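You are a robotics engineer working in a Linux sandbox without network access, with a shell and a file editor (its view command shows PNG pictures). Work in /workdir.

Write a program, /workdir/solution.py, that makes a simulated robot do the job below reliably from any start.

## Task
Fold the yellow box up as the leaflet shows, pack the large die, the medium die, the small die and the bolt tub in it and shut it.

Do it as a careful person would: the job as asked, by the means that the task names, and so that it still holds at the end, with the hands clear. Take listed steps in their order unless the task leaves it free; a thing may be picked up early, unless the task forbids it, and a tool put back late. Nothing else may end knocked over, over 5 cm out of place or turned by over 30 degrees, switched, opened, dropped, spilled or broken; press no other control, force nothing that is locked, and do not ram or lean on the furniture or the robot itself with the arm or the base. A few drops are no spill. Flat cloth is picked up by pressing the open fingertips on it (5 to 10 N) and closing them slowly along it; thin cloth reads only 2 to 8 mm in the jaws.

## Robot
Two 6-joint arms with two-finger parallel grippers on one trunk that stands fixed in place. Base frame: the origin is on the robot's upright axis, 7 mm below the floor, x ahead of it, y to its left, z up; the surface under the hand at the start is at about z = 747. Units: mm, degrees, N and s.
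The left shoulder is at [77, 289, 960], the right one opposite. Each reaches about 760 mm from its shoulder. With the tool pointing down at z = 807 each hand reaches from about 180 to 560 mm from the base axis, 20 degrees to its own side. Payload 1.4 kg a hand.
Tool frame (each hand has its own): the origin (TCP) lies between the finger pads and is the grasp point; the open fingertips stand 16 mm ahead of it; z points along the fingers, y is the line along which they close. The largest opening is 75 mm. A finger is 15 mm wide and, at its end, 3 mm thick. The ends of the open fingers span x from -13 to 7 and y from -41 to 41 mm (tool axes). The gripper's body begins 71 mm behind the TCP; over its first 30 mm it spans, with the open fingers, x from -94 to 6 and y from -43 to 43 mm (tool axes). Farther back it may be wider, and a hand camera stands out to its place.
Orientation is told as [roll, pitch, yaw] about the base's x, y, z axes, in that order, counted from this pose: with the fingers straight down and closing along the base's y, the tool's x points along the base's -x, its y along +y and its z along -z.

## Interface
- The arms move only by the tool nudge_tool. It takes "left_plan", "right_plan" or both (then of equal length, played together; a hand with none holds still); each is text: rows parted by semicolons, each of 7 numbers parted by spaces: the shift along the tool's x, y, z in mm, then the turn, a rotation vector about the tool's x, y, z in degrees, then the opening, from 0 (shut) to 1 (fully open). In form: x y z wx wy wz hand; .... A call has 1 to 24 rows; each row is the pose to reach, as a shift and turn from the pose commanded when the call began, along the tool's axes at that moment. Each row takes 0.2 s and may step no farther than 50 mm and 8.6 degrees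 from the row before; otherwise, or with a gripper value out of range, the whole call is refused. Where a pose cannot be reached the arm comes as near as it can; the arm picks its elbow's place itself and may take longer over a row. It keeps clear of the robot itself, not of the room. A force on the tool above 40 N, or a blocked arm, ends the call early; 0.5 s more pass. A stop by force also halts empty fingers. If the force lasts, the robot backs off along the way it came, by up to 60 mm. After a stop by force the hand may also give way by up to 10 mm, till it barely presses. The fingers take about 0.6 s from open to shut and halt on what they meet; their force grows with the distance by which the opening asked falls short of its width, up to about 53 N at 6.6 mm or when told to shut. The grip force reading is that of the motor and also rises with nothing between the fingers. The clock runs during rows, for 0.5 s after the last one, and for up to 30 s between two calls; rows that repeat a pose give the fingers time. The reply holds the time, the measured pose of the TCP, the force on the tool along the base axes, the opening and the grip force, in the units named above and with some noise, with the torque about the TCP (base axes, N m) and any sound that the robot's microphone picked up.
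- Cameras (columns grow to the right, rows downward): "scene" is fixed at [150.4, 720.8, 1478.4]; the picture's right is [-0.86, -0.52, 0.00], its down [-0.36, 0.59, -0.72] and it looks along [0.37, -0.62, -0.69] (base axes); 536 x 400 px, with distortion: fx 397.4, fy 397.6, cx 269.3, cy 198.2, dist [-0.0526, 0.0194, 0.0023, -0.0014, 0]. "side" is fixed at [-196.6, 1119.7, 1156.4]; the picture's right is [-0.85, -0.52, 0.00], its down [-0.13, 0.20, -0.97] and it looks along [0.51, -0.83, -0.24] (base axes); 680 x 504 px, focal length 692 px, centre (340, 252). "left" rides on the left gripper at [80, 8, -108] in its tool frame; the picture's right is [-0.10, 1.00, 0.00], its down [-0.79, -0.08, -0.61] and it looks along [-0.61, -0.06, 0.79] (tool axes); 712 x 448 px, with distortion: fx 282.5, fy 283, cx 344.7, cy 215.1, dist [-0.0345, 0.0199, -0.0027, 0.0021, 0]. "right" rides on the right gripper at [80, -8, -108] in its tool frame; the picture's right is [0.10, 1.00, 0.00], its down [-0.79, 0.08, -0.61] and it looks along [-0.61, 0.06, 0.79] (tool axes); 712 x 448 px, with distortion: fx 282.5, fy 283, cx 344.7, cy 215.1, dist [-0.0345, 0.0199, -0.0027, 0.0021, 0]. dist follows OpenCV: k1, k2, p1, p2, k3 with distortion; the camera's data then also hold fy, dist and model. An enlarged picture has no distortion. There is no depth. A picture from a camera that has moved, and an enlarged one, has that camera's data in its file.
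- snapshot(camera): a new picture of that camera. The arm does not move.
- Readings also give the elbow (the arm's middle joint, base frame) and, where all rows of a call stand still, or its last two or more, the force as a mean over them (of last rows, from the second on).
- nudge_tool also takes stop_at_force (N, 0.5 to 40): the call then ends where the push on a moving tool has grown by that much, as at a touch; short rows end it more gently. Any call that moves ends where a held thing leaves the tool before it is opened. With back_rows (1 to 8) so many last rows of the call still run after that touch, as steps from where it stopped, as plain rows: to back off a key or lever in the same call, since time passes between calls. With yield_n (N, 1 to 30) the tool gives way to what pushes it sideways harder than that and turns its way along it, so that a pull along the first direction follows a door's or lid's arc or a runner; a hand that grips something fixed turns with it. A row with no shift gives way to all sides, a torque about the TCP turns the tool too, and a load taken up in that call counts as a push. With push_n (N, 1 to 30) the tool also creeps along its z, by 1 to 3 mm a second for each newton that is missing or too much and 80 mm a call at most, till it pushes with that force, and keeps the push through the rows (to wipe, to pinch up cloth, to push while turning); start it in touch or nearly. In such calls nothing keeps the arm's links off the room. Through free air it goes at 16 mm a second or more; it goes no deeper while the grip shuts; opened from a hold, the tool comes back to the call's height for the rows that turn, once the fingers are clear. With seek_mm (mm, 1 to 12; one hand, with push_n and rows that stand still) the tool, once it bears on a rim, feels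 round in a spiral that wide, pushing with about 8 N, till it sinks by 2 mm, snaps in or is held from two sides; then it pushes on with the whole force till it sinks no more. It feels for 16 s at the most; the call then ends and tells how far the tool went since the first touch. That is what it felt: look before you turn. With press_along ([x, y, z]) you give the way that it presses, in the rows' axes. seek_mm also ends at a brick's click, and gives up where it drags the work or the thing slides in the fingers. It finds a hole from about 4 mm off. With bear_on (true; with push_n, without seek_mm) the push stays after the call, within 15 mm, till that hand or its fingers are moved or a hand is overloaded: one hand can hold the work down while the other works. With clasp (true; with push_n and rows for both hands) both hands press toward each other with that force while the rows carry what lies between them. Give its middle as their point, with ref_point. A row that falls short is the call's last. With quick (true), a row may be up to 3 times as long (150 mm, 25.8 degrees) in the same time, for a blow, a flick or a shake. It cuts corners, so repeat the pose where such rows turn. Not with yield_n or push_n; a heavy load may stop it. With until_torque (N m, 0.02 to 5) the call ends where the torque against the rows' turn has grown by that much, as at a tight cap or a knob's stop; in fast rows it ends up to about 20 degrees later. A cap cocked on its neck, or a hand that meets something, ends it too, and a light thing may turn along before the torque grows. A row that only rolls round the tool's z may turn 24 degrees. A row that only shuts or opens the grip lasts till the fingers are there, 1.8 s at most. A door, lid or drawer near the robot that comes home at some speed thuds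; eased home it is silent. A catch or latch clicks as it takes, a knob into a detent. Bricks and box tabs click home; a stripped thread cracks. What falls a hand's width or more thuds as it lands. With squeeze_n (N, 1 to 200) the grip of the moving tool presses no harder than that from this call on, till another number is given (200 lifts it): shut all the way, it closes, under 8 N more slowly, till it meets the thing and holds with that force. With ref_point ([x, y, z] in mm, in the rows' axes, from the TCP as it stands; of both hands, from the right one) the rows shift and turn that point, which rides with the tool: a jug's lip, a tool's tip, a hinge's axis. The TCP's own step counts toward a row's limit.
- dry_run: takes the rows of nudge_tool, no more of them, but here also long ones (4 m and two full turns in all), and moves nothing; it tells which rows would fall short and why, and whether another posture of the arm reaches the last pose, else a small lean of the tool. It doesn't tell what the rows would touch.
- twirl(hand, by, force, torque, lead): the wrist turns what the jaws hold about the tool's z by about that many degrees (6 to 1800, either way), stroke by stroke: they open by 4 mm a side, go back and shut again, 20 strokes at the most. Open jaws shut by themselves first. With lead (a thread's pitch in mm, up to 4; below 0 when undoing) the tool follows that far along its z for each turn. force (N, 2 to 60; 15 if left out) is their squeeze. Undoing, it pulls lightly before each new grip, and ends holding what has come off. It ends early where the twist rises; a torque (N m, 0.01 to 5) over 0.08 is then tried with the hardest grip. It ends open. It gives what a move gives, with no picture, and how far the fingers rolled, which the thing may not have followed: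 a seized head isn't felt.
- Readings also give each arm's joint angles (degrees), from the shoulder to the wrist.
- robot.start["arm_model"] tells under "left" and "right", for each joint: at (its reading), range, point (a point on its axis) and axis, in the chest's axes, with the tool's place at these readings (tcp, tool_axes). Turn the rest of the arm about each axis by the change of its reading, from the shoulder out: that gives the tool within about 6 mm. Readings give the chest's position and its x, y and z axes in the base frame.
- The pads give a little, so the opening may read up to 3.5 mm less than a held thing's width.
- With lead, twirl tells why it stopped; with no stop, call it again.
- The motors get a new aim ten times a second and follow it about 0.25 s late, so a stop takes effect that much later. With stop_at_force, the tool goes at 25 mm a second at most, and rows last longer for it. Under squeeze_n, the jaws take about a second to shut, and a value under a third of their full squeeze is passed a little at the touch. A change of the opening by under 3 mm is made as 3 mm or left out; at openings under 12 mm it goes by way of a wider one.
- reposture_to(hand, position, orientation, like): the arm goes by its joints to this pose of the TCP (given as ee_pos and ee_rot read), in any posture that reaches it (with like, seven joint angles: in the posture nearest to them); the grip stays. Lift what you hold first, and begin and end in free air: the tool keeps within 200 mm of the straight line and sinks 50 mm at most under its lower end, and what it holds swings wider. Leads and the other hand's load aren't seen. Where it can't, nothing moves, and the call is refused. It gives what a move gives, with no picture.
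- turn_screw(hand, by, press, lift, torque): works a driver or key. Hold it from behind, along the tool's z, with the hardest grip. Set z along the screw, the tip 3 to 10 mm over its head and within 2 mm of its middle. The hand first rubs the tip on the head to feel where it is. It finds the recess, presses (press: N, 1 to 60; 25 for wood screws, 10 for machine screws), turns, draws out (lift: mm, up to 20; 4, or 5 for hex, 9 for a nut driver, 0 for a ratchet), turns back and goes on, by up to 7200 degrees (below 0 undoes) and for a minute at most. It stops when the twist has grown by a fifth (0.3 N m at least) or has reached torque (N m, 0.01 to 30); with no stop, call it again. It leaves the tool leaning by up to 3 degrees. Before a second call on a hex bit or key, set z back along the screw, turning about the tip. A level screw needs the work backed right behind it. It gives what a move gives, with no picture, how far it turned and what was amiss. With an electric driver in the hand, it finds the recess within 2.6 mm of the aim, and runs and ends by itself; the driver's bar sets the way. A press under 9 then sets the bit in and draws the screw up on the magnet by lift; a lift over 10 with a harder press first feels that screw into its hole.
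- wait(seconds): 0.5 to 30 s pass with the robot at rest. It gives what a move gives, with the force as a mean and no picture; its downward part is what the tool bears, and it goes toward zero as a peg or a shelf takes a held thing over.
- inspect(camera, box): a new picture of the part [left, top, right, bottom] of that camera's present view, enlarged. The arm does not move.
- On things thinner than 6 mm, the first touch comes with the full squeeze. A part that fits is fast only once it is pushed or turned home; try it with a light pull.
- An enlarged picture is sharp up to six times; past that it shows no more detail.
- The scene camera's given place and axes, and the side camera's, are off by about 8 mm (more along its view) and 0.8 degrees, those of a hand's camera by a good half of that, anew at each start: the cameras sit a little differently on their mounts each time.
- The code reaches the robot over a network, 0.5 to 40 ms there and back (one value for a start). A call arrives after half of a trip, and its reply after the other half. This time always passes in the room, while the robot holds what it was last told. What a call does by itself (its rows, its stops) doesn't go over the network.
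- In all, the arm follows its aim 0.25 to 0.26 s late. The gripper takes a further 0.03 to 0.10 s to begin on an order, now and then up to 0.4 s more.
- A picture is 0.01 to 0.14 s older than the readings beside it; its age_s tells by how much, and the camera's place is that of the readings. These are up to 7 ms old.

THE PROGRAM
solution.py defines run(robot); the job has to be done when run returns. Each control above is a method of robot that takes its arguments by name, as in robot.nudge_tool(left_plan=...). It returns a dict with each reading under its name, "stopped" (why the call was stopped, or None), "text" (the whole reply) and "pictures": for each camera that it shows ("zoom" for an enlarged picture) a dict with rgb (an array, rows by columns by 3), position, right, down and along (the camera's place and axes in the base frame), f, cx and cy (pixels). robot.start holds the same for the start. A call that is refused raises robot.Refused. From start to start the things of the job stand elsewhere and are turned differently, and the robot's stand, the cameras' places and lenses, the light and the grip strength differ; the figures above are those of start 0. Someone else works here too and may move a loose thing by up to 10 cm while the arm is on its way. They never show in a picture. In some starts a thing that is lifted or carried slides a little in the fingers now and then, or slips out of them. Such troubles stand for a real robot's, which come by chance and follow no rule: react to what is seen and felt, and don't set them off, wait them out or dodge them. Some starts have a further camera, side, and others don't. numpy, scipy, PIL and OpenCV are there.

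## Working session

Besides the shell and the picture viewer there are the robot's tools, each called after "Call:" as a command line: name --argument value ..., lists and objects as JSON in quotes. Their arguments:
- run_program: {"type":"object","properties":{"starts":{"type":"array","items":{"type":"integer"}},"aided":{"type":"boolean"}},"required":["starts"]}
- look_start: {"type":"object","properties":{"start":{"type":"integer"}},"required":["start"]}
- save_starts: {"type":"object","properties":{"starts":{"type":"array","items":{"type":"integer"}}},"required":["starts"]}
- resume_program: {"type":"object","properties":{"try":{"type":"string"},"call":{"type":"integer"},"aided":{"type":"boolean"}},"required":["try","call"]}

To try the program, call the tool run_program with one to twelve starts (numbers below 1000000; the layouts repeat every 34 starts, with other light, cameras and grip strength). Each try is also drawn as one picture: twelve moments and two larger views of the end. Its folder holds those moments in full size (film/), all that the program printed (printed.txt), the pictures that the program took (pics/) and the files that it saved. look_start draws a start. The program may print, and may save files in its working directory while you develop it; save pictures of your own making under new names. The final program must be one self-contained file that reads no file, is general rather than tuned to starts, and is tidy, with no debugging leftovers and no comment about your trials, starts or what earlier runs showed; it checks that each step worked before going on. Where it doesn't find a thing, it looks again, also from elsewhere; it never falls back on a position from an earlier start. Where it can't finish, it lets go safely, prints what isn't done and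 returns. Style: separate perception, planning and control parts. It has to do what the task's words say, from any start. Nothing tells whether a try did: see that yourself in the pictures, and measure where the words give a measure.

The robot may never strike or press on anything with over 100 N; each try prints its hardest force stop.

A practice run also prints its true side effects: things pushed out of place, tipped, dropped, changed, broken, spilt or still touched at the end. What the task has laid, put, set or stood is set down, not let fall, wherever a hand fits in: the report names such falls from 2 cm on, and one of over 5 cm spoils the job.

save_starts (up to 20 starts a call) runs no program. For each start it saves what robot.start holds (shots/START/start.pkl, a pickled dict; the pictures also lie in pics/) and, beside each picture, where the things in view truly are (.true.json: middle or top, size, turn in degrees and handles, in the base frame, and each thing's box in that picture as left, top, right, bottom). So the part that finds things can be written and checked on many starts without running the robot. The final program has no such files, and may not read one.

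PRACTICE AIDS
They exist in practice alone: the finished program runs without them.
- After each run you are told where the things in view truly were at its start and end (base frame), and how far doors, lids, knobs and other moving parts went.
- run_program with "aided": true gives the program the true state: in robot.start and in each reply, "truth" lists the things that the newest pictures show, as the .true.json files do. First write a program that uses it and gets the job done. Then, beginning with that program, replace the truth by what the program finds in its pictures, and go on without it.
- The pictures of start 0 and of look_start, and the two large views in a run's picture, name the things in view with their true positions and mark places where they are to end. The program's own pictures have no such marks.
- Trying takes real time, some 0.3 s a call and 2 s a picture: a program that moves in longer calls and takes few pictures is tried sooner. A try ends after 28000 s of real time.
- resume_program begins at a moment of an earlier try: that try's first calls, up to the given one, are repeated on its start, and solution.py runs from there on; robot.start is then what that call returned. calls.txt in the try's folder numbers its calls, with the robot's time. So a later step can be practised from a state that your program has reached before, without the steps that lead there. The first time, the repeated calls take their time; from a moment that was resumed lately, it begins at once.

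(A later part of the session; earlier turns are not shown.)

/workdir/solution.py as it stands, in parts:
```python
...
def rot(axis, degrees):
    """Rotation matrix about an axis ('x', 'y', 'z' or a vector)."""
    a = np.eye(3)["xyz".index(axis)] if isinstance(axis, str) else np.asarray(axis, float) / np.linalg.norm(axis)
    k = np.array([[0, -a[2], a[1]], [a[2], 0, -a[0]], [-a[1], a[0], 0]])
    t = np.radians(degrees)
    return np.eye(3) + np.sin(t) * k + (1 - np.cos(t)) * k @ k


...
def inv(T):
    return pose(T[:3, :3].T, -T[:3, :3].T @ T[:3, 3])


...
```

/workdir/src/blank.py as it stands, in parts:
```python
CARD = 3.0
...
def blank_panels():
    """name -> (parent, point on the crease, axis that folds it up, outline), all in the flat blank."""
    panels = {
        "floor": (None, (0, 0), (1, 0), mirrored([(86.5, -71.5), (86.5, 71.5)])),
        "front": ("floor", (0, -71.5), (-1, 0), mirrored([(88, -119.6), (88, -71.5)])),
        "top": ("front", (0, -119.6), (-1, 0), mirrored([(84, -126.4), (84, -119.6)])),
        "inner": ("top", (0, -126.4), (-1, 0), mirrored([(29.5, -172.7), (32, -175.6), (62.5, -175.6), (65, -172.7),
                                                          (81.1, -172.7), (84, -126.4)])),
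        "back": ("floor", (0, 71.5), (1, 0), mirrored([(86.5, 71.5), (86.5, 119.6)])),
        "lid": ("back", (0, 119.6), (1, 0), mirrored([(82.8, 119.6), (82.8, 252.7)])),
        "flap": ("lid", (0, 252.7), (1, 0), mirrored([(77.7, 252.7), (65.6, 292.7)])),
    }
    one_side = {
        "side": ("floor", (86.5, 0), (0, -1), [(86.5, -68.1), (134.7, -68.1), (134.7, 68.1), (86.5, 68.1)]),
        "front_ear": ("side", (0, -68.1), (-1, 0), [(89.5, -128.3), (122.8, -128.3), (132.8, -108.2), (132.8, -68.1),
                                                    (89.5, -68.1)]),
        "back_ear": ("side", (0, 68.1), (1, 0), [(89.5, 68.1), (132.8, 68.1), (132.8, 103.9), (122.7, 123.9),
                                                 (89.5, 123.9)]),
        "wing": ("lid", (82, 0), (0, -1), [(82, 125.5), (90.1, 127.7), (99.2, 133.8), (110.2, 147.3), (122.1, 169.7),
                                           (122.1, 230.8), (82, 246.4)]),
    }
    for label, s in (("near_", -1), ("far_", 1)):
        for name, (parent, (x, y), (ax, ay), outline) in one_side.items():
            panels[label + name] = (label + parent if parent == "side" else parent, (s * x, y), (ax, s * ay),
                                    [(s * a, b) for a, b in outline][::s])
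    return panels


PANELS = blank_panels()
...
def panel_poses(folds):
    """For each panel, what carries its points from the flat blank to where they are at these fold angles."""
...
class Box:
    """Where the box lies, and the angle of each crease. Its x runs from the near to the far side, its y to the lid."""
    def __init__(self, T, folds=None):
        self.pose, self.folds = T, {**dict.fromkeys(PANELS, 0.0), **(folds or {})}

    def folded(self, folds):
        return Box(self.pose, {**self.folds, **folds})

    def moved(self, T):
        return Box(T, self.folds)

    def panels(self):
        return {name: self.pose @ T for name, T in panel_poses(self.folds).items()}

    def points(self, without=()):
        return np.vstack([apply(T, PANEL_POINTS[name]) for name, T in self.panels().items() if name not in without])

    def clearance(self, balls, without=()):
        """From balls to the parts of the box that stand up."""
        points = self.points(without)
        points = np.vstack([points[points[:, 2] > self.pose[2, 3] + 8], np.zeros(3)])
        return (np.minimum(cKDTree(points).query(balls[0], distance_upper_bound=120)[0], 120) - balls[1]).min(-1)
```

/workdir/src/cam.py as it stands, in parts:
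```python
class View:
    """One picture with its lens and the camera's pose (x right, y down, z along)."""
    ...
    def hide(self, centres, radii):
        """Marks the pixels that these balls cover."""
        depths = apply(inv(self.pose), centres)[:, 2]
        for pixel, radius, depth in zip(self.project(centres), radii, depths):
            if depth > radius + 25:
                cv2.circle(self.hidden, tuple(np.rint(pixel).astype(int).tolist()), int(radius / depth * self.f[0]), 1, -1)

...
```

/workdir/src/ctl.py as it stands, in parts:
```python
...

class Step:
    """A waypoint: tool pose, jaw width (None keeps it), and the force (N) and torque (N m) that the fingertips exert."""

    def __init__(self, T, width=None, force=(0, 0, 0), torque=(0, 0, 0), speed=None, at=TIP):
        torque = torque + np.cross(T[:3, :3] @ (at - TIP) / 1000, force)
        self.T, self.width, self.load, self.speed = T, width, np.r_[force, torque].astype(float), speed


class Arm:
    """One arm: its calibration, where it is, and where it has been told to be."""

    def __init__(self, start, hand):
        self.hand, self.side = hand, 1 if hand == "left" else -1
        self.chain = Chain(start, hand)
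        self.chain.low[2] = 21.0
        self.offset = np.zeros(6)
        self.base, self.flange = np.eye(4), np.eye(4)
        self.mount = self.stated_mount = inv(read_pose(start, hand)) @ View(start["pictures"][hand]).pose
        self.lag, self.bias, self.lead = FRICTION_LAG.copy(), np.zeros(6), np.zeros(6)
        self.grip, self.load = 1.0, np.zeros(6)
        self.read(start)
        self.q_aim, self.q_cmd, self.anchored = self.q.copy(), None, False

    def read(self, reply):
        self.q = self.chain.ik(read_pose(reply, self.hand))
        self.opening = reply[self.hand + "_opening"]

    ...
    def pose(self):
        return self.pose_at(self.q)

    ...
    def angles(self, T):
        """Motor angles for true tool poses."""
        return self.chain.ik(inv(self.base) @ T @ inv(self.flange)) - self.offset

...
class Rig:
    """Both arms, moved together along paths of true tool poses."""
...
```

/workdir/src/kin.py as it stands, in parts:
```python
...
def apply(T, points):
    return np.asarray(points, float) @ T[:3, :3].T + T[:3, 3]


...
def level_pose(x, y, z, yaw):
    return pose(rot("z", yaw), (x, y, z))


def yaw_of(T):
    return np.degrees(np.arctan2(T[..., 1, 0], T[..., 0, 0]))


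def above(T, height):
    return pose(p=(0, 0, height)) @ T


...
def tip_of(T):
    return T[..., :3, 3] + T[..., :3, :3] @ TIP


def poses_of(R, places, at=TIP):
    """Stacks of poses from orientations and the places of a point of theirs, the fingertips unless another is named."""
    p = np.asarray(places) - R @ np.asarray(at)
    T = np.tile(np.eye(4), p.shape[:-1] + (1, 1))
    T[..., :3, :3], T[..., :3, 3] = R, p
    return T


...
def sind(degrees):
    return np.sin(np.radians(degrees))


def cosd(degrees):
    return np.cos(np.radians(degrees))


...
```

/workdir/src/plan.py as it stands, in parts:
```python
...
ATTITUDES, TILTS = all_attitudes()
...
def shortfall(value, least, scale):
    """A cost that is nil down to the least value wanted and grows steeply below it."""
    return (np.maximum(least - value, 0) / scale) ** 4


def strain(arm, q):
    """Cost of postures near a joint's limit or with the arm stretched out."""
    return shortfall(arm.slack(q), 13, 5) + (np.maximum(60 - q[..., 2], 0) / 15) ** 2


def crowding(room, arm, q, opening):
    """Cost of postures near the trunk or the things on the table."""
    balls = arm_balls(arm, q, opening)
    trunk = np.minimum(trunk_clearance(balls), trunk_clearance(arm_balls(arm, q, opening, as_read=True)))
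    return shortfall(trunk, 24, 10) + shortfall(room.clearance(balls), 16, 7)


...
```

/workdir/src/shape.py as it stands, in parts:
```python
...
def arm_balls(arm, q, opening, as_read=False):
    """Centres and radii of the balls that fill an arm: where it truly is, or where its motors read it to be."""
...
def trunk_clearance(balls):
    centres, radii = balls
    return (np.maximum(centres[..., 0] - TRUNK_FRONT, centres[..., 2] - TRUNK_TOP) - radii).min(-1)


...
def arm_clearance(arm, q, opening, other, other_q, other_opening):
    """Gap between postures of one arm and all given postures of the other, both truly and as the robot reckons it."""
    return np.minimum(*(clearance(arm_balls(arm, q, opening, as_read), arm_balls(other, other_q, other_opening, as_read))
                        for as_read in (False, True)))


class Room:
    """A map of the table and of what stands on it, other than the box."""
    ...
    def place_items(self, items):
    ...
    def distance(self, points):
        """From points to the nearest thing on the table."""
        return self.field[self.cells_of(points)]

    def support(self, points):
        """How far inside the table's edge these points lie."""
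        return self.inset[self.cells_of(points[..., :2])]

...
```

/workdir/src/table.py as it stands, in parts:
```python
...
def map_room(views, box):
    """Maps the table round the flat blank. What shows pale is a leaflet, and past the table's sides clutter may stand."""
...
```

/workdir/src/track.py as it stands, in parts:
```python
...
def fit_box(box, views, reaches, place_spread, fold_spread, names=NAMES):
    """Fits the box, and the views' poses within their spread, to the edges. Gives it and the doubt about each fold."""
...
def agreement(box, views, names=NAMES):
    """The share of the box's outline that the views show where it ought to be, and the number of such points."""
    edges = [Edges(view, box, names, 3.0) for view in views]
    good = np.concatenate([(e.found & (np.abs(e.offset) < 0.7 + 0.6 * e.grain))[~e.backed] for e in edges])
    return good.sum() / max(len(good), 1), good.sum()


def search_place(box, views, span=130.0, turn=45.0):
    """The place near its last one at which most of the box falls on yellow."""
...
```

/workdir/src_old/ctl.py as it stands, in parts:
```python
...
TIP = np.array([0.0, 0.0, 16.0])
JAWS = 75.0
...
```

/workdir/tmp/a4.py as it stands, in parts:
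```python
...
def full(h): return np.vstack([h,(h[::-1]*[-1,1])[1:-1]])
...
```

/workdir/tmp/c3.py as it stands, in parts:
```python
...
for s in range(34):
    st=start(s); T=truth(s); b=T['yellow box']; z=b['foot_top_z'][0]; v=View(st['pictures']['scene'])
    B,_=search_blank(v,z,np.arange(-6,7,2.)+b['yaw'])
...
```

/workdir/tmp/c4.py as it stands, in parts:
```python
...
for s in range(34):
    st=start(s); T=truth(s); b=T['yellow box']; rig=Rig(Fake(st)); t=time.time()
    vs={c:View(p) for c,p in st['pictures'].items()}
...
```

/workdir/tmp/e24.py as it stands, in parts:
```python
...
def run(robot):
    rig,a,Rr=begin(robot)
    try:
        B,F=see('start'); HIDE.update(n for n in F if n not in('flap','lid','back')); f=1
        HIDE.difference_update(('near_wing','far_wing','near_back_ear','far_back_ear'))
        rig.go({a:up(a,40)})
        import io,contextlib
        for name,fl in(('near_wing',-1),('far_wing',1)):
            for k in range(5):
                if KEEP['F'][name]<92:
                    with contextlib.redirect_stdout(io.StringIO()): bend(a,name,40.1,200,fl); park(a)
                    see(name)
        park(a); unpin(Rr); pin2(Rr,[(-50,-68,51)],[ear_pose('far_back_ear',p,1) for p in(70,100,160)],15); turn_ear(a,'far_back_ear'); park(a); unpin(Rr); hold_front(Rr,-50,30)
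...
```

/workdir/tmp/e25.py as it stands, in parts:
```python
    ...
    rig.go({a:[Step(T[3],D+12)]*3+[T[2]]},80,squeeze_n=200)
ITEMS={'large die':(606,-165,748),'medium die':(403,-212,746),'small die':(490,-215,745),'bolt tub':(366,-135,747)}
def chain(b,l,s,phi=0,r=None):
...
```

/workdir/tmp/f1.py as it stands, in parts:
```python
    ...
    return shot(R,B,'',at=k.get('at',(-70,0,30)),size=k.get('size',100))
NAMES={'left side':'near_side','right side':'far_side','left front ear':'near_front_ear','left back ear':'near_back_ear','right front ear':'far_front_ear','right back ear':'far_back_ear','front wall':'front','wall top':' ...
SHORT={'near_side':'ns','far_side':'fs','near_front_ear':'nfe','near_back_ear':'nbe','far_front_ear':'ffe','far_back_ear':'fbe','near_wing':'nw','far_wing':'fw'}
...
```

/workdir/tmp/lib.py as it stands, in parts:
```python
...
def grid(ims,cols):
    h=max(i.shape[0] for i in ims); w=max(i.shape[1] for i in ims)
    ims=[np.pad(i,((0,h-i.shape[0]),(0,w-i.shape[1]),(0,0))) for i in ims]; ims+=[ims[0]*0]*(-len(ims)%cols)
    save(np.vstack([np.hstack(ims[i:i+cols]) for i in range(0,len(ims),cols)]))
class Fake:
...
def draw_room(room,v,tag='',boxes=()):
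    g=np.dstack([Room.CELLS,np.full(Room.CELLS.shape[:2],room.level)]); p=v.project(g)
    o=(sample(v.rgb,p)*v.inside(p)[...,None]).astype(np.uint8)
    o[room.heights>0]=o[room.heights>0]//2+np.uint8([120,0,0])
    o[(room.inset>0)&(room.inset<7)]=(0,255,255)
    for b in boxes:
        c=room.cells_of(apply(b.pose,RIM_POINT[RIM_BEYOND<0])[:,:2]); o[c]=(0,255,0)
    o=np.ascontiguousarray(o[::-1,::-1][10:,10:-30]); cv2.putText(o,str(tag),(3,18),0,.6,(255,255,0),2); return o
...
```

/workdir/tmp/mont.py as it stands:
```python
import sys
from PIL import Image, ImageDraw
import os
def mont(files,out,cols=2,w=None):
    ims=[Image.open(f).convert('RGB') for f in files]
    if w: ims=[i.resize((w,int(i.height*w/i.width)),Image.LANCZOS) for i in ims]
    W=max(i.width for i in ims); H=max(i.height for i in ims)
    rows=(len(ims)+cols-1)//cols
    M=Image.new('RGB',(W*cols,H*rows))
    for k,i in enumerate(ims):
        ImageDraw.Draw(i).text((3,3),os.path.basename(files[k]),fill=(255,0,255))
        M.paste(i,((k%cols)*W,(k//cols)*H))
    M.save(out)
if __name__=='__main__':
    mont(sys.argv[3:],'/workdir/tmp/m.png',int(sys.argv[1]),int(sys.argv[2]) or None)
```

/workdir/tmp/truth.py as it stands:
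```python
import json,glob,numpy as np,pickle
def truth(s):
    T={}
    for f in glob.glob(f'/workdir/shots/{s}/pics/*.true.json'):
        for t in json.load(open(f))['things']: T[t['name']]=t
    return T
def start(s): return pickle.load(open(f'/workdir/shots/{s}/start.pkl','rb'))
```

View /workdir/tmp/m.png

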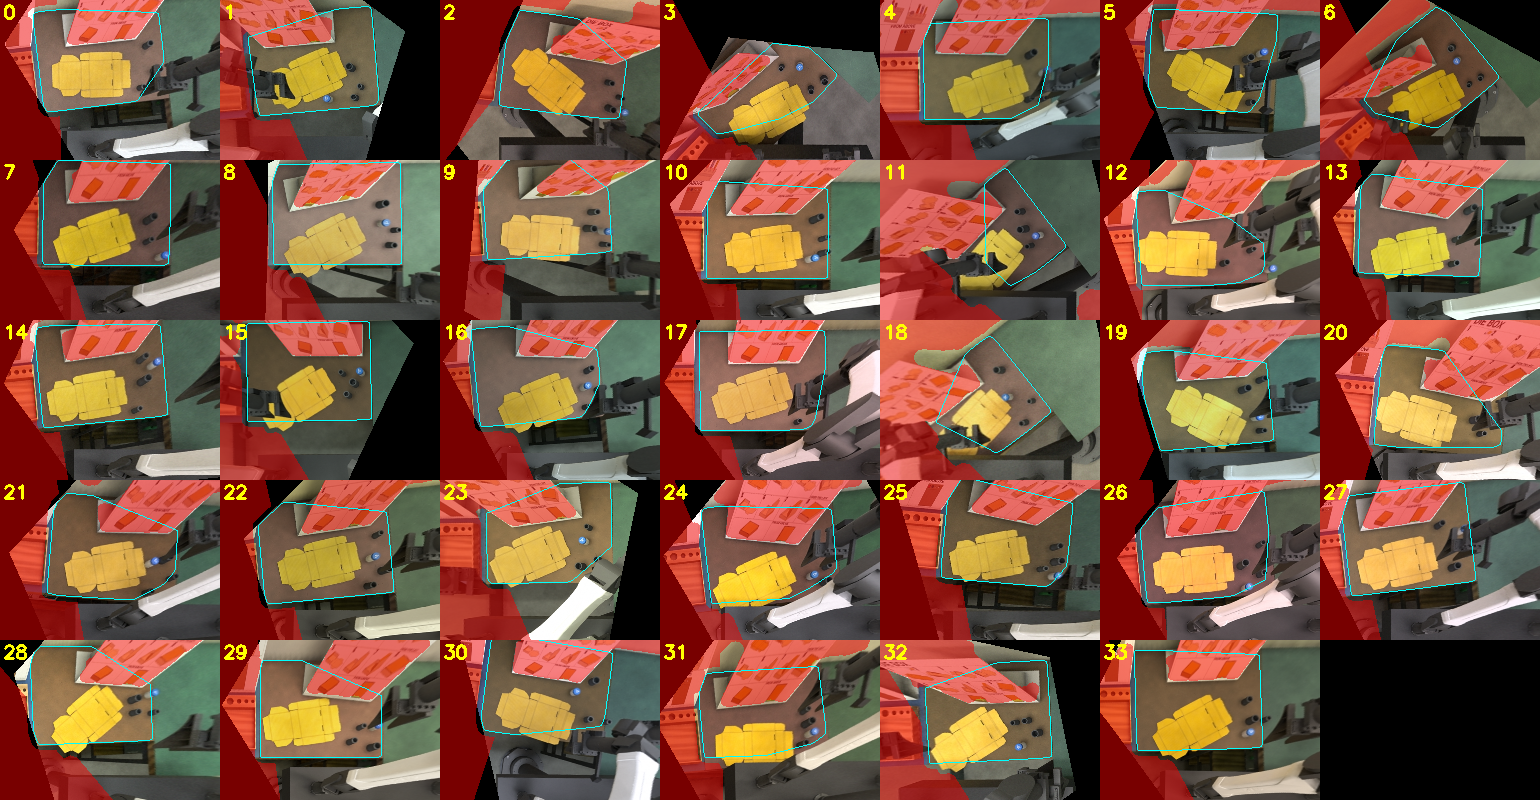

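```bash
cd /workdir && cat > src/ways.py <<'E'
LENGTHS = {"near_side": 48.2, "far_side": 48.2, "near_wing": 40.1, "far_wing": 40.1, "flap": 40.0, "top": 53.1, "front": 48.6}
WALL, LID = 48.1, 133.1
EAR_GOAL = 168.0


def ray(degrees):
    return np.array([cosd(degrees), sind(degrees)])


class Way:
    """A way for an arm to do a move: tool poses in the box frame that it has to reach, and places that it presses on."""

    def __init__(self, arm, keys=(), opening=JAWS, cost=0.0, presses=((0, 0, 0),), **details):
        self.arm, self.keys, self.opening, self.cost, self.presses = arm, np.array(keys), opening, cost, np.array(presses)
        self.__dict__.update(details)


class Hinge:
    """The plane across a crease, with places as (outward, up) from the crease, and a hand whose jaws close in it."""

    def __init__(self, name, along, flip, slant, box=Box(np.eye(4))):
        parent, point, axis, _ = PANELS[name]
        axis = np.array([*axis, 0.0])
        axes = np.array([np.cross([0, 0, 1], axis), -axis, [0, 0, 1]]).T
        self.frame = box.panels()[parent] @ pose(axes, [*point, CARD / 2] + np.abs(axis) * along)
        self.name, self.along, self.flip, self.slant = name, along, flip, slant

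    def on(self, box):
        return Hinge(self.name, self.along, self.flip, self.slant, box)

    def hand(self, place, lean, outward=0.0):
        """The tool pose that leans inward so much and has the point so far outward of its fingertips' middle at a place."""
        closing = np.array([cosd(lean), 0, sind(lean)])
        y, z = self.flip * closing, rot(closing, self.slant) @ [closing[2], 0, -closing[0]]
        tips = np.array([place[0], 0, place[1] + 6 * abs(sind(self.slant))]) - outward * closing
        return self.frame @ poses_of(np.array([np.cross(y, z), y, z]).T, tips)

    def step(self, place, lean, width, finger=0, force=(0, 0), bearing=None, jaws=None, speed=None):
        """A waypoint with the inner (-1) or outer (1) fingertip at a place; that one, or the bearing one, exerts a force."""
        at = TIP + [0, self.flip * (finger if bearing is None else bearing) * width / 2, 0]
        return Step(self.hand(place, lean, finger * width / 2), width if jaws is None else jaws,
                    self.frame[:3, :3] @ [force[0], 0, force[1]], speed, at)

    def point(self, outward):
        return apply(self.frame, (outward, 0, 0))

    def place_of(self, arm, finger=0):
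        """Where a fingertip is, and the hand's lean."""
        T = inv(self.frame) @ arm.pose
        place = apply(T, TIP + [0, self.flip * finger * arm.opening / 2, 0])
        return place[[0, 2]], np.degrees(np.arctan2(self.flip * T[2, 1], self.flip * T[0, 1]))


def hinges(name, alongs, slants):
    """The hinges at these places along a crease, the first being the best, each with its cost."""
    return [(Hinge(name, along, flip, slant), abs(along - alongs[0]) / 100 + (slant / 15) ** 2)
            for along, flip, slant in product(alongs, (1, -1), slants)]


class Move:
    """The ways to do one move, and where the other hand may pin the box meanwhile, with the shapes that the box takes."""

    def __init__(self, ways, pins=(), shapes=({},)):
        self.ways, self.pins, self.shapes = ways, pins, shapes


def bending(arms, name):
    length = LENGTHS[name]
    alongs = (200, 184, 216) if "wing" in name else (0, -16, 16) if name == "top" else (0, -40, 40)
    sweep = [((-20, 0), 20, -30)] if name == "front" else [((-length - 5, 0), 35, -30)]
    keys = [((-15, 50), 0, -37), ((-15, 0), -7, -37), ((-20, 0), 35, -30)] + sweep
    return Move([Way(arm, [hinge.hand(*key) for key in keys], JAWS, cost, [hinge.point(-20), hinge.point(length + 4)], hinge=hinge)
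                 for hinge, cost in hinges(name, alongs, (0, -10, 10, -20, 20)) for arm in arms])


def ear_grip(name, folds, flip):
    """The tool pose in the box frame that holds an ear by its faces, from above."""
    side, end = np.sign(PANELS[PANELS[name][0]][1][0]), np.sign(PANELS[name][1][1])
    x, z = np.array([0, flip * end, 0]), np.array([-side, 0, 0])
    return panel_poses(folds)[name] @ poses_of(np.array([x, np.cross(z, x), z]).T, (side * 114.5, end * 111.1, CARD / 2))


def ear_turning(arms, name, start, goals):
    side = PANELS[name][0]
    ways = []
    for flip, goal in product((1, -1), goals):
        keys = [ear_grip(name, {side: 88, name: angle}, flip) for angle in np.linspace(start, goal, 6)]
        ways += [Way(arm, [above(keys[0], 45)] + keys, 20, (max(goals) - goal) / 15, flip=flip, goal=goal) for arm in arms]
    return Move(ways, [(x, y, 0) for x in (-55, 0, 55) for y in (-152, 0, 160, 225)])


def front_rolling(arms):
    keys = [((55, 70), -20, 37), ((55, 3), -20, 37), ((2, 36), -20, 37), ((-3, 10), -15), ((-3, 10), 10), ((-3, 70), 0)]
    ways = [Way(arm, [hinge.hand(*key) for key in keys], 60, cost, hinge=hinge)
            for hinge, cost in hinges("front", (0, -25, 25), (0, -10, 10, -20, 20)) for arm in arms]
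    pins = [(x, y, cost) for x in (-45, 0, 45) for y, cost in ((15, 0), (42, 0), (100, 5))] + [(0, 58, 0)]
    return Move(ways, pins, [{"front": angle, "top": 50, "inner": 45} for angle in (45, 70, 90)])


def flap_grip(hinge, box, back, height=22):
    """The tool pose that holds the flap by its faces with the back wall raised so far; the flap gives a little."""
    flap = box.folds["flap"] - back / 3
    return hinge.on(box.folded({"back": back})).hand(height * ray(flap), flap - 90)


def lid_lifting(arms):
    box = Box(np.eye(4), {"flap": 58})
    ways = [Way(arm, [flap_grip(hinge, box, *key) for key in ((0, 60), (0, 22), (30, 22), (62, 22), (25, 70))], 30, cost, hinge=hinge)
            for hinge, cost in hinges("flap", (0, -40, 40), (0, -12, 12, -24, 24)) for arm in arms]
    return Move(ways, [(x, y, 0) for x in (-45, 0, 45) for y in (-35, -10)], [{"back": 62, "lid": 20}])


def under_lid(back, lid, along):
    """The place on the lid's outer face so far from its crease, seen from the back wall's crease."""
    return WALL * ray(back) + along * ray(back + lid) - CARD / 2 * ray(back + lid + 90)


def lid_pushing(arm):
    keys = [((200, 130), -40), (under_lid(25, 0, 130), -40), (under_lid(55, 15, 110), -40), (under_lid(90, 25, 105), -40)]
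    ways = [Way(arm, [hinge.hand(*key) for key in keys], 0, cost, hinge=hinge)
            for hinge, cost in hinges("back", (0, -35, 35), (0, -12, 12, -24, 24))]
    return Move(ways, [(x, y, 0) for x in (-45, 0, 45) for y in (-30, -10)], [{"back": 90, "lid": lid} for lid in (0, 25)])


def lid_lowering(arm):
    keys = [((170, 150), -40), (under_lid(70, 15, 105), -40), (under_lid(90, 66, 95), -35), (under_lid(90, 92, 100), -35)]
    return Move([Way(arm, [hinge.hand(*key) for key in keys], 0, cost, hinge=hinge)
                 for hinge, cost in hinges("back", (0, -25, 25), (0, -12, 12, -24, 24))])


def flap_tucking(arm):
    return Move([Way(arm, [hinge.hand(place, -40) for place in ((58, 100), (-22, 72), (-14, 56))], 0, cost, hinge=hinge)
                 for hinge, cost in hinges("front", (0, -25, 25), (0, -12, 12, -24, 24))])


HAND_CORNERS = np.array([[80, 0, -120, 17], [-80, -40, -65, 18], [-80, 40, -65, 18], [-10, -50, -50, 12], [-10, 50, -50, 12],
                         [0, -38, 12, 4], [0, 38, 12, 4], [-43, 0, -175, 28]], float)


def rough_costs(room, ways, box_poses):
    """A quick estimate of the cost of each way with the box at each of these poses."""
    costs = []
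    for way in ways:
        poses = box_poses[:, None] @ way.keys
        corners = HAND_CORNERS[:, :3] @ np.swapaxes(poses[..., :3, :3], -1, -2) + poses[..., None, :3, 3], HAND_CORNERS[:, 3]
        cost = strain(way.arm, way.arm.angles(poses)) + shortfall(trunk_clearance(corners), 24, 10)
        cost += shortfall(room.clearance(corners), 16, 7)
        pressed = way.presses @ np.swapaxes(box_poses[:, :3, :3], -1, -2) + box_poses[:, None, :3, 3]
        costs.append(way.cost + cost.max(1) + np.minimum(shortfall(room.support(pressed), 18, 8), [60, 4][:len(way.presses)]).sum(1))
    return np.array(costs).T


def best_pin(room, box, move, way, arm):
    """The tool pose in the box frame in which an arm best pins the box while the other works that way, and its cost."""
    pins = np.array(move.pins, float)
    tips = np.c_[pins[:, :2], np.full(len(pins), CARD)] + np.abs(ATTITUDES[::2, None, 2, :1]) * [0, 0, 6]
    poses = poses_of(ATTITUDES[::2, None], tips).reshape(-1, 4, 4)
    q = arm.angles(box.pose @ poses)
    cost = ((TILTS[::2, None] / 30) ** 2 + pins[:, 2]).ravel() + shortfall(room.support(apply(box.pose, tip_of(poses))), 25, 8)
    cost += np.maximum(strain(arm, q), strain(arm, arm.angles(above(box.pose @ poses, 70))) / 4)
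    work = way.arm.angles(box.pose @ way.keys)
    kept = np.argsort(cost)[:1200]
    kept = kept[cost[kept] < cost.min() + 12]
    (centres, radii), (work_centres, work_radii) = arm_balls(arm, q[kept], 0), arm_balls(way.arm, work, way.opening)
    gaps = clearance((centres[:, ::3], radii[::3]), (work_centres[:, ::3], work_radii[::3]))
    for shape in move.shapes:
        cost[kept] += shortfall(box.folded(shape).clearance((centres[:, :64:3], radii[:64:3])), 14, 5)
    kept = kept[np.argsort(cost[kept] + shortfall(gaps, 85, 25))[:40]]
    cost = cost[kept] + shortfall(arm_clearance(arm, q[kept], 0, way.arm, work, way.opening), 62, 20)
    return poses[kept[cost.argmin()]], cost.min()


def best_way(room, box, move, arms):
    """The way in which a move is best done with the box where it lies, the other hand's pin if any, and the cost."""
    rough = rough_costs(room, move.ways, box.pose[None])[0]
    best = (None, None, np.inf)
    for k in np.argsort(rough)[:8]:
        way, pin = move.ways[k], None
        cost = rough[k] + crowding(room, way.arm, way.arm.angles(box.pose @ way.keys), way.opening).max()
        if move.pins and cost < min(best[2] - 1, 100):
            pin, pin_cost = best_pin(room, box, move, way, arms[way.arm is arms[0]])
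            cost += pin_cost
        if cost < best[2] and (pin is not None or not move.pins):
            best = (way, pin, cost)
    return best
E
python3 - <<'E'
s=open('/workdir/src/ctl.py').read()
a=s.index('class Step'); b=s.index('class Arm')
s=s[:a]+'''class Step:
    """A waypoint: tool pose, jaw width (None keeps it), and the force (N) that a point of the tool exerts."""

    def __init__(self, T, width=None, force=(0, 0, 0), speed=None, at=TIP):
        torque = np.cross(T[:3, :3] @ (at - TIP) / 1000, force)
        self.T, self.width, self.load, self.speed = T, width, np.r_[force, torque].astype(float), speed


'''+s[b:]
open('/workdir/src/ctl.py','w').write(s)
s=open('/workdir/src/blank.py').read()
s=s.replace('''{**dict.fromkeys(PANELS, 0.0), **(folds or {})}
''','''{**dict.fromkeys(PANELS, 0.0), **(folds or {})}
        self.panels = {name: T @ P for name, P in panel_poses(self.folds).items()}
''').replace('''    def panels(self):
        return {name: self.pose @ T for name, T in panel_poses(self.folds).items()}

''','').replace('self.panels()','self.panels')
open('/workdir/src/blank.py','w').write(s)
E
sed -i 's/\.panels()/.panels/g' src/*.py
echo "kin cam blank shape percept track table calib plan ways ctl" > src/ORDER
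cat > tmp/c5.py <<'E'
from lib import *
rig=Rig(Fake(start(10))); arms=rig.arms; z=740
room=Room(z,np.pad(np.ones((168,258),bool),1),np.zeros((170,260)))
S={'near_side':86,'far_side':86}; E={**S,**{a+b:88 for a in('near_','far_') for b in('front_ear','back_ear')}}; F={**E,'front':90,'top':90,'inner':90}; W={**F,'near_wing':98,'far_wing':98,'flap':58}
M=[('ns',bending(arms,'near_side'),{}),('fs',bending(arms,'far_side'),{})]
for n in('near_front_ear','far_front_ear','near_back_ear','far_back_ear'):
    M+=[(n+'1',ear_turning(arms,n,-5,[110]),S),(n+'2',ear_turning(arms,n,55,[168]),S)]
M+=[('top',bending(arms,'top'),E),('front',bending(arms,'front'),E),('roll',front_rolling(arms),E),('nw',bending(arms,'near_wing'),F),('fw',bending(arms,'far_wing'),F),('flap',bending(arms,'flap'),F),('lift',lid_lifting(arms),W),('push',lid_pushing(rig.left),W),('lower',lid_lowering(rig.left),W),('tuck',flap_tucking(rig.right),W)]
xs=range(520,290,-40); ys=range(280,-70,-40); yaws=(-20,0,20,40)
if len(sys.argv)>1: M=[m for m in M if m[0] in sys.argv[1:]]
ims=[]
for n,m,f in M:
    t=time.time(); col=[]
    for yaw in yaws:
        im=np.zeros((len(xs),len(ys),3),np.uint8)
        for (i,x),(j,y) in product(enumerate(xs),enumerate(ys)):
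            w,p,c=best_way(room,Box(level_pose(x,y,z,yaw),f),m,arms)
            k=1 if c<1.5 else .7 if c<4 else .4 if c<10 else .15 if c<30 else 0
            im[i,j]=np.array((0,255,0) if w is None or w.arm is rig.left else (0,160,255))*k
        col.append(np.pad(cv2.resize(im,None,fx=14,fy=14,interpolation=0),((0,3),(0,6),(0,0)),constant_values=255))
    o=np.vstack([np.zeros((18,col[0].shape[1],3),np.uint8)]+col); cv2.putText(o,n,(2,13),0,.45,(255,255,255)); ims.append(o); print(n,round(time.time()-t),end=' ')
grid(ims,10)
E
cd tmp && python3 c5.py
```

```text
ns 5 fs 5 near_front_ear1 10 near_front_ear2 11 far_front_ear1 6 far_front_ear2 8 near_back_ear1 9 near_back_ear2 12 far_back_ear1 11 far_back_ear2 9 top 6 front 5 roll 59 nw 5 fw 5 flap 5 lift 19 push 31 lower 3 tuck 3 
```

View /workdir/tmp/m.png

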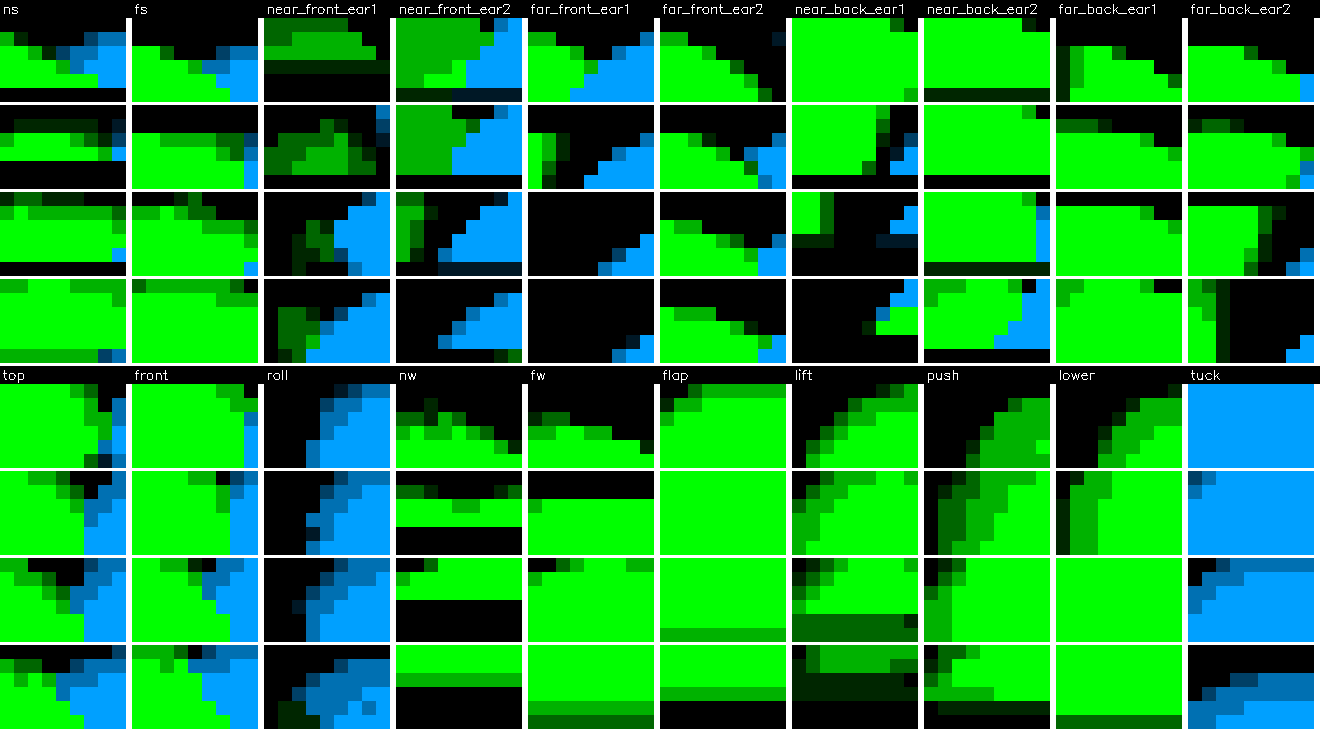

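```bash
cd /workdir && python3 - <<'E'
s=open('src/ways.py').read()
a=s.index('def ear_grip'); b=s.index('def front_rolling')
s=s[:a]+'''def springs_back_to(angle):
    return 0.61 * angle - 8


def ear_grip(name, side, angle, heading, flip):
    """The tool pose in the box frame with the jaws round an ear from above; they may be turned farther than the ear."""
    wall = PANELS[name][0]
    across, along = np.sign(PANELS[wall][1][0]), np.sign(PANELS[name][1][1])
    x, z = np.array([0, flip * along, 0]), np.array([-across, 0, 0])
    ear, jaws = (panel_poses({wall: side, name: turn})[name] for turn in (angle, max(angle, heading)))
    return poses_of(jaws[:3, :3] @ np.array([x, np.cross(z, x), z]).T, apply(ear, (across * 114.5, along * 109, CARD / 2)),
                    TIP - [3, 0, 0])


def ear_turning(arms, name, start, goal):
    ways = []
    for flip, lead in product((1, -1), (0, 24, 48)):
        first = ear_grip(name, 88, start, start + lead, flip)
        keys = [above(first, 45), first] + [ear_grip(name, 88, angle, 0, flip) for angle in np.arange(goal, start + lead, -24)]
        ways += [Way(arm, keys, 20, (lead / 40) ** 2, flip=flip, lead=lead, goal=goal) for arm in arms]
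    return Move(ways, [(x, y, 0) for x in (-55, 0, 55) for y in (-152, 0, 160, 225)])


def ear_plans(arms, name, start):
    """An ear is turned in one go, or in two with a new grip between them."""
    return [[ear_turning(arms, name, start, EAR_GOAL)]] + [
        [ear_turning(arms, name, start, goal), ear_turning(arms, name, springs_back_to(goal), EAR_GOAL)]
        for goal in (96, 120, 144) if springs_back_to(goal) > start + 12]


'''+s[b:]
a=s.index('def rough_costs'); b=s.index('def best_pin')
s=s[:a]+'''def carrying(arms, box):
    """Ways to take the box elsewhere: by a standing wall or, while it has none, by drawing it along under the fingertips."""
    ways = []
    walls = ["front"] if box.folds["front"] > 80 else []
    for name in walls + [side for side in ("near_side", "far_side") if box.folds[side] > 60]:
        wall = box.folds[name]
        for (hinge, cost), arm in product(hinges(name, (0, -35, 35), (0, -15, 15, -30, 30)), arms):
            keys = [hinge.hand(height * ray(wall) - [3.4 * (name == "front"), 0], wall - 90) for height in (24, 70)]
            ways.append(Way(arm, keys, 35, cost / 2, grips=True))
    return Move(ways or [Way(arm, [poses_of(R, (0, 40, height)) for height in (CARD, 50)], 60, (tilt / 20) ** 2, grips=False)
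                         for R, tilt in zip(ATTITUDES, TILTS) if abs(R[2, 1]) < 0.01 and tilt <= 30 for arm in arms])


def placed(poses, points):
    """These points as each of the poses carries them."""
    return np.asarray(points) @ np.swapaxes(poses[..., :3, :3], -1, -2) + poses[..., None, :3, 3]


class Estimates:
    """Quick estimates of what the ways to do a move cost with the box at each of many poses."""

    def __init__(self, room, box_poses):
        self.room, self.box_poses, self.known = room, box_poses, {}

    def of_pose(self, arm, key):
        label = (arm.hand, key.round(2).tobytes())
        if label not in self.known:
            poses = self.box_poses @ key
            corners = placed(poses, HAND_CORNERS[:, :3]), HAND_CORNERS[:, 3]
            self.known[label] = (strain(arm, arm.angles(poses)) + shortfall(trunk_clearance(corners), 24, 10)
                                 + shortfall(self.room.clearance(corners), 16, 7))
        return self.known[label]

    def of_way(self, way):
        overhang = np.minimum(shortfall(self.room.support(placed(self.box_poses, way.presses)), 18, 8), [60, 4][:len(way.presses)])
        return way.cost + np.max([self.of_pose(way.arm, key) for key in way.keys], 0) + overhang.sum(1)

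    def of_move(self, move):
        return np.array([self.of_way(way) for way in move.ways])

    def of_task(self, plans):
        return np.min([sum(self.of_move(move).min(0) + 0.5 for move in plan) for plan in plans], 0)


'''+s[b:]
s=s.replace("rough = rough_costs(room, move.ways, box.pose[None])[0]","rough = Estimates(room, box.pose[None]).of_move(move)[:, 0]")
s=s.replace("def front_rolling(arms):","def front_rolling(arm):").replace('''(0, -25, 25), (0, -10, 10, -20, 20)) for arm in arms]
    pins''','''(0, -25, 25), (0, -10, 10, -20, 20))]
    pins''').replace("for k in np.argsort(rough)[:8]:","for k in np.argsort(rough)[:5]:")
s+='''

def best_start(room, box, plans, arms):
    """Of the plans for a task, the way and the pin for the first move of the cheapest, and that plan's cost."""
    estimates, best = Estimates(room, box.pose[None]), (None, None, np.inf)
    for rough, k in sorted((estimates.of_task([plan])[0], k) for k, plan in enumerate(plans)):
        if rough < min(best[2] - 1, 100):
            found = [best_way(room, box, move, arms) for move in plans[k]]
            best = min(best, (*found[0][:2], sum(cost + 0.5 for _, _, cost in found)), key=lambda option: option[2])
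    return best


def berths(room, box, turning):
    """Poses to which the box can be slid past the things on the table, and where the table bears it."""
    yaws = np.arange(-40, 61, 10) if turning else [yaw_of(box.pose)]
    start = np.array([*box.pose[:3, 3], yaw_of(box.pose)])
    ends = np.array(list(product(range(310, 540, 15 if turning else 10), range(-60, 330, 20), [start[2]], yaws)))
    body = apply(inv(box.pose), box.points())[::7]
    bearing = np.array([(0, 0, 0), (0, -60, 0), (30, 170, 0), (70, body[:, 1].min(), 0), (60, body[:, 1].max(), 0)])
    gap_now, support_now = room.distance(apply(box.pose, body)).min(), room.support(apply(box.pose, bearing))
    for share in (1, 0.75, 0.5, 0.25):
        poses = np.array([level_pose(*place) for place in start + share * (ends - start)]).reshape(-1, 4, 4)
        free = room.distance(placed(poses, body)).min(1) >= min(16, gap_now - 3 + 12 * share)
        ends = ends[free & (room.support(placed(poses, bearing)) >= np.minimum([58, 30, 20, 0, 0], support_now - 6)).all(1)]
    return np.array([level_pose(*place) for place in [start, *ends]])


def best_berth(room, box, arms, open_tasks, later_tasks, limit):
    """Where to take the box so that an open task, and as many others as can be, are in reach: pose and way, or None."""
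    carry = carrying(arms, box)
    poses = berths(room, box, carry.ways[0].grips)
    estimates = Estimates(room, poses)
    carries = estimates.of_move(carry)
    carries = carries + carries[:, :1]
    now = np.array([estimates.of_task(plans) for plans in open_tasks])
    total = carries.min(0) / 2 + 2 * np.minimum(now, limit + 3).sum(0) + np.linalg.norm(poses[:, :3, 3] - box.pose[:3, 3], axis=1) / 200
    total += sum(np.minimum(estimates.of_task(plans), limit + 3) for plans in later_tasks) / 2
    total[(now.min(0) > 0.7 * limit) | (carries.min(0) > 2 * limit)] = np.inf
    for _ in range(40):
        k = total.argmin()
        if np.isinf(total[k]):
            return None
        if any(best_start(room, box.moved(poses[k]), open_tasks[j], arms)[2] < 0.8 * limit for j in np.argsort(now[:, k])[:2]):
            return poses[k], carry.ways[carries[:, k].argmin()]
        total[np.linalg.norm(poses[:, :3, 3] - poses[k, :3, 3], axis=1) + 1.5 * np.abs(yaw_of(poses) - yaw_of(poses[k])) < 32] = np.inf
    return None
'''
open('src/ways.py','w').write(s)
E
cat > tmp/c6.py <<'E'
from lib import *
class It: pass
def world(s):
    st=start(s); T=truth(s); rig=Rig(Fake(st)); vs={c:View(p) for c,p in st['pictures'].items()}
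    for v in vs.values():
        for a in rig.arms: c,r=arm_balls(a,a.q,75); v.hide(c,r+8)
    b=T['yellow box']; box=Box(level_pose(*b['centre'][:2],b['foot_top_z'][0],b['yaw']))
    for v in vs.values():
        b2=search_place(box,[v],60,12); v.pose=box.pose@inv(b2.pose)@v.pose; v.spread=np.repeat([4.,25],3); fit_box(box,[v],(25,18,12,8,5,3,2,2),.01,{})
    room=map_room([v for v in vs.values() if agreement(box,[v])[0]>.75],box); its=[]
    for n in('large die','medium die','small die','bolt tub'):
        i=It(); i.place=np.array(T[n]['centre'][:2]); i.radius=23; i.height=33; its.append(i)
    room.place_items(its); return rig,room,box,vs
if __name__=='__main__':
  ims=[]
  for s in range(int(sys.argv[1]),34,2):
    t=time.time(); rig,room,box,vs=world(s); A=rig.arms
    Bn=lambda n,v:(n,[[bending(A,n)]],{n:v})
    stages=[[Bn('near_side',86),Bn('far_side',86)],[(a+b,ear_plans(A,a+b,-5),{a+b:88}) for a in('near_','far_') for b in('front_ear','back_ear')],[Bn('top',94)],[Bn('front',25)],
      [('roll',[[front_rolling(rig.right)]],dict(front=90,top=90,inner=90))],[Bn('near_wing',98),Bn('far_wing',98),Bn('flap',58)],[('lift',[[lid_lifting(A)]],dict(back=21))],[('push',[[lid_pushing(rig.left)]],dict(back=45))],[('shut',[[lid_lowering(rig.left),flap_tucking(rig.right)]],{})]]
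    log=[]; boxes=[]
    while stages:
        c=[best_start(room,box,p,A)[2] for n,p,f in stages[0]]; k=np.argmin(c)
        for limit in (7,15,40):
            if c[k]<limit: r='do'; break
            r=best_berth(room,box,A,[p for n,p,f in stages[0]],[p for S in stages[1:] for n,p,f in S],limit)
            if r: break
        if r and r!='do': box=box.moved(r[0]); boxes.append(box); log.append('%s%s(%d,%d,%d)'%(stages[0][k][0][:9],'>' if r[1].grips else '~',*r[0][:2,3],round(yaw_of(r[0])))); continue
        n,p,f=stages[0].pop(k); box=box.folded(f); stages=[S for S in stages if S]
        if c[k]>7: log.append('%s=%s'%(n,'FAIL' if not r else '%.0f'%c[k]))
    print(s,'t%.0f'%(time.time()-t),*log,flush=True); ims.append(draw_room(room,vs['scene'],s,boxes[-1:]))
  pickle.dump(ims,open('ims%s.pkl'%sys.argv[1],'wb'))
E
cd tmp && (OMP_NUM_THREADS=1 timeout 560 python3 c6.py 0 > o0.txt 2>&1 & OMP_NUM_THREADS=1 timeout 560 python3 c6.py 1 > o1.txt 2>&1; wait; sort -n o0.txt o1.txt)
```

```text
0 t15 near_side~(390,160,2) top>(385,180,-10)
1 t52 near_side~(520,260,23) far_side>(475,240,20) near_front_ear=FAIL far_front_ear=FAIL roll=FAIL near_wing>(520,120,20)
2 t10 far_front>(385,0,0)
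3 t14 near_side>(355,80,30) near_back_ear=FAIL far_wing>(355,-20,10) near_wing>(415,0,20)
4 t8 far_front>(400,160,0)
5 t11 far_front>(355,120,-20) top>(385,120,-10)
6 t10 near_back>(400,120,40) flap>(430,60,20)
7 t12 near_fron>(400,140,-10)
8 t9 near_fron>(385,0,0)
9 t14 near_side~(420,160,-6) roll>(415,60,0)
10 t9 far_front>(370,120,-10)
11 t11 near_back>(385,120,50) near_wing>(325,0,20) near_wing>(445,40,40) lift>(310,40,20)
12 t10 roll>(460,120,20)
13 t14 near_fron>(430,180,0) roll>(385,120,-10)
14 t15 near_side~(450,220,10) near_fron>(430,220,0) roll>(415,160,0)
15 t18 near_side>(460,220,10) near_fron>(445,240,0) roll>(385,120,-20)
16 t14 near_fron>(415,180,-10) near_wing>(490,40,10)
17 t13 near_side~(440,160,16) near_fron>(415,180,-10)
18 t19 near_back>(370,160,40) near_back_ear=25 flap>(310,0,0) near_wing>(325,20,-10) near_wing=8 lift>(310,0,0)
19 t10 near_fron>(385,80,-10)
20 t12 near_fron>(385,100,-10) top>(385,100,0)
21 t8 far_front>(370,140,-10)
22 t15 near_fron>(385,160,0) roll>(340,100,-10)
23 t14 near_side>(490,140,20) near_fron>(415,160,-20) push>(415,140,10)
24 t8 near_back>(385,120,0)
25 t11 near_side~(450,100,10) far_front>(370,40,-20)
26 t11 top>(400,180,10)
27 t13 near_fron>(370,180,0)
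28 t12 far_back_>(415,120,-20) push>(415,120,10)
29 t12 near_fron>(385,200,-10)
30 t16 near_side~(410,140,-17) near_side>(475,140,20) near_fron>(415,120,-20) push>(415,120,10)
31 t12 near_side>(385,160,0)
32 t12 near_fron>(385,180,0)
33 t12 near_fron>(400,160,-10)
```

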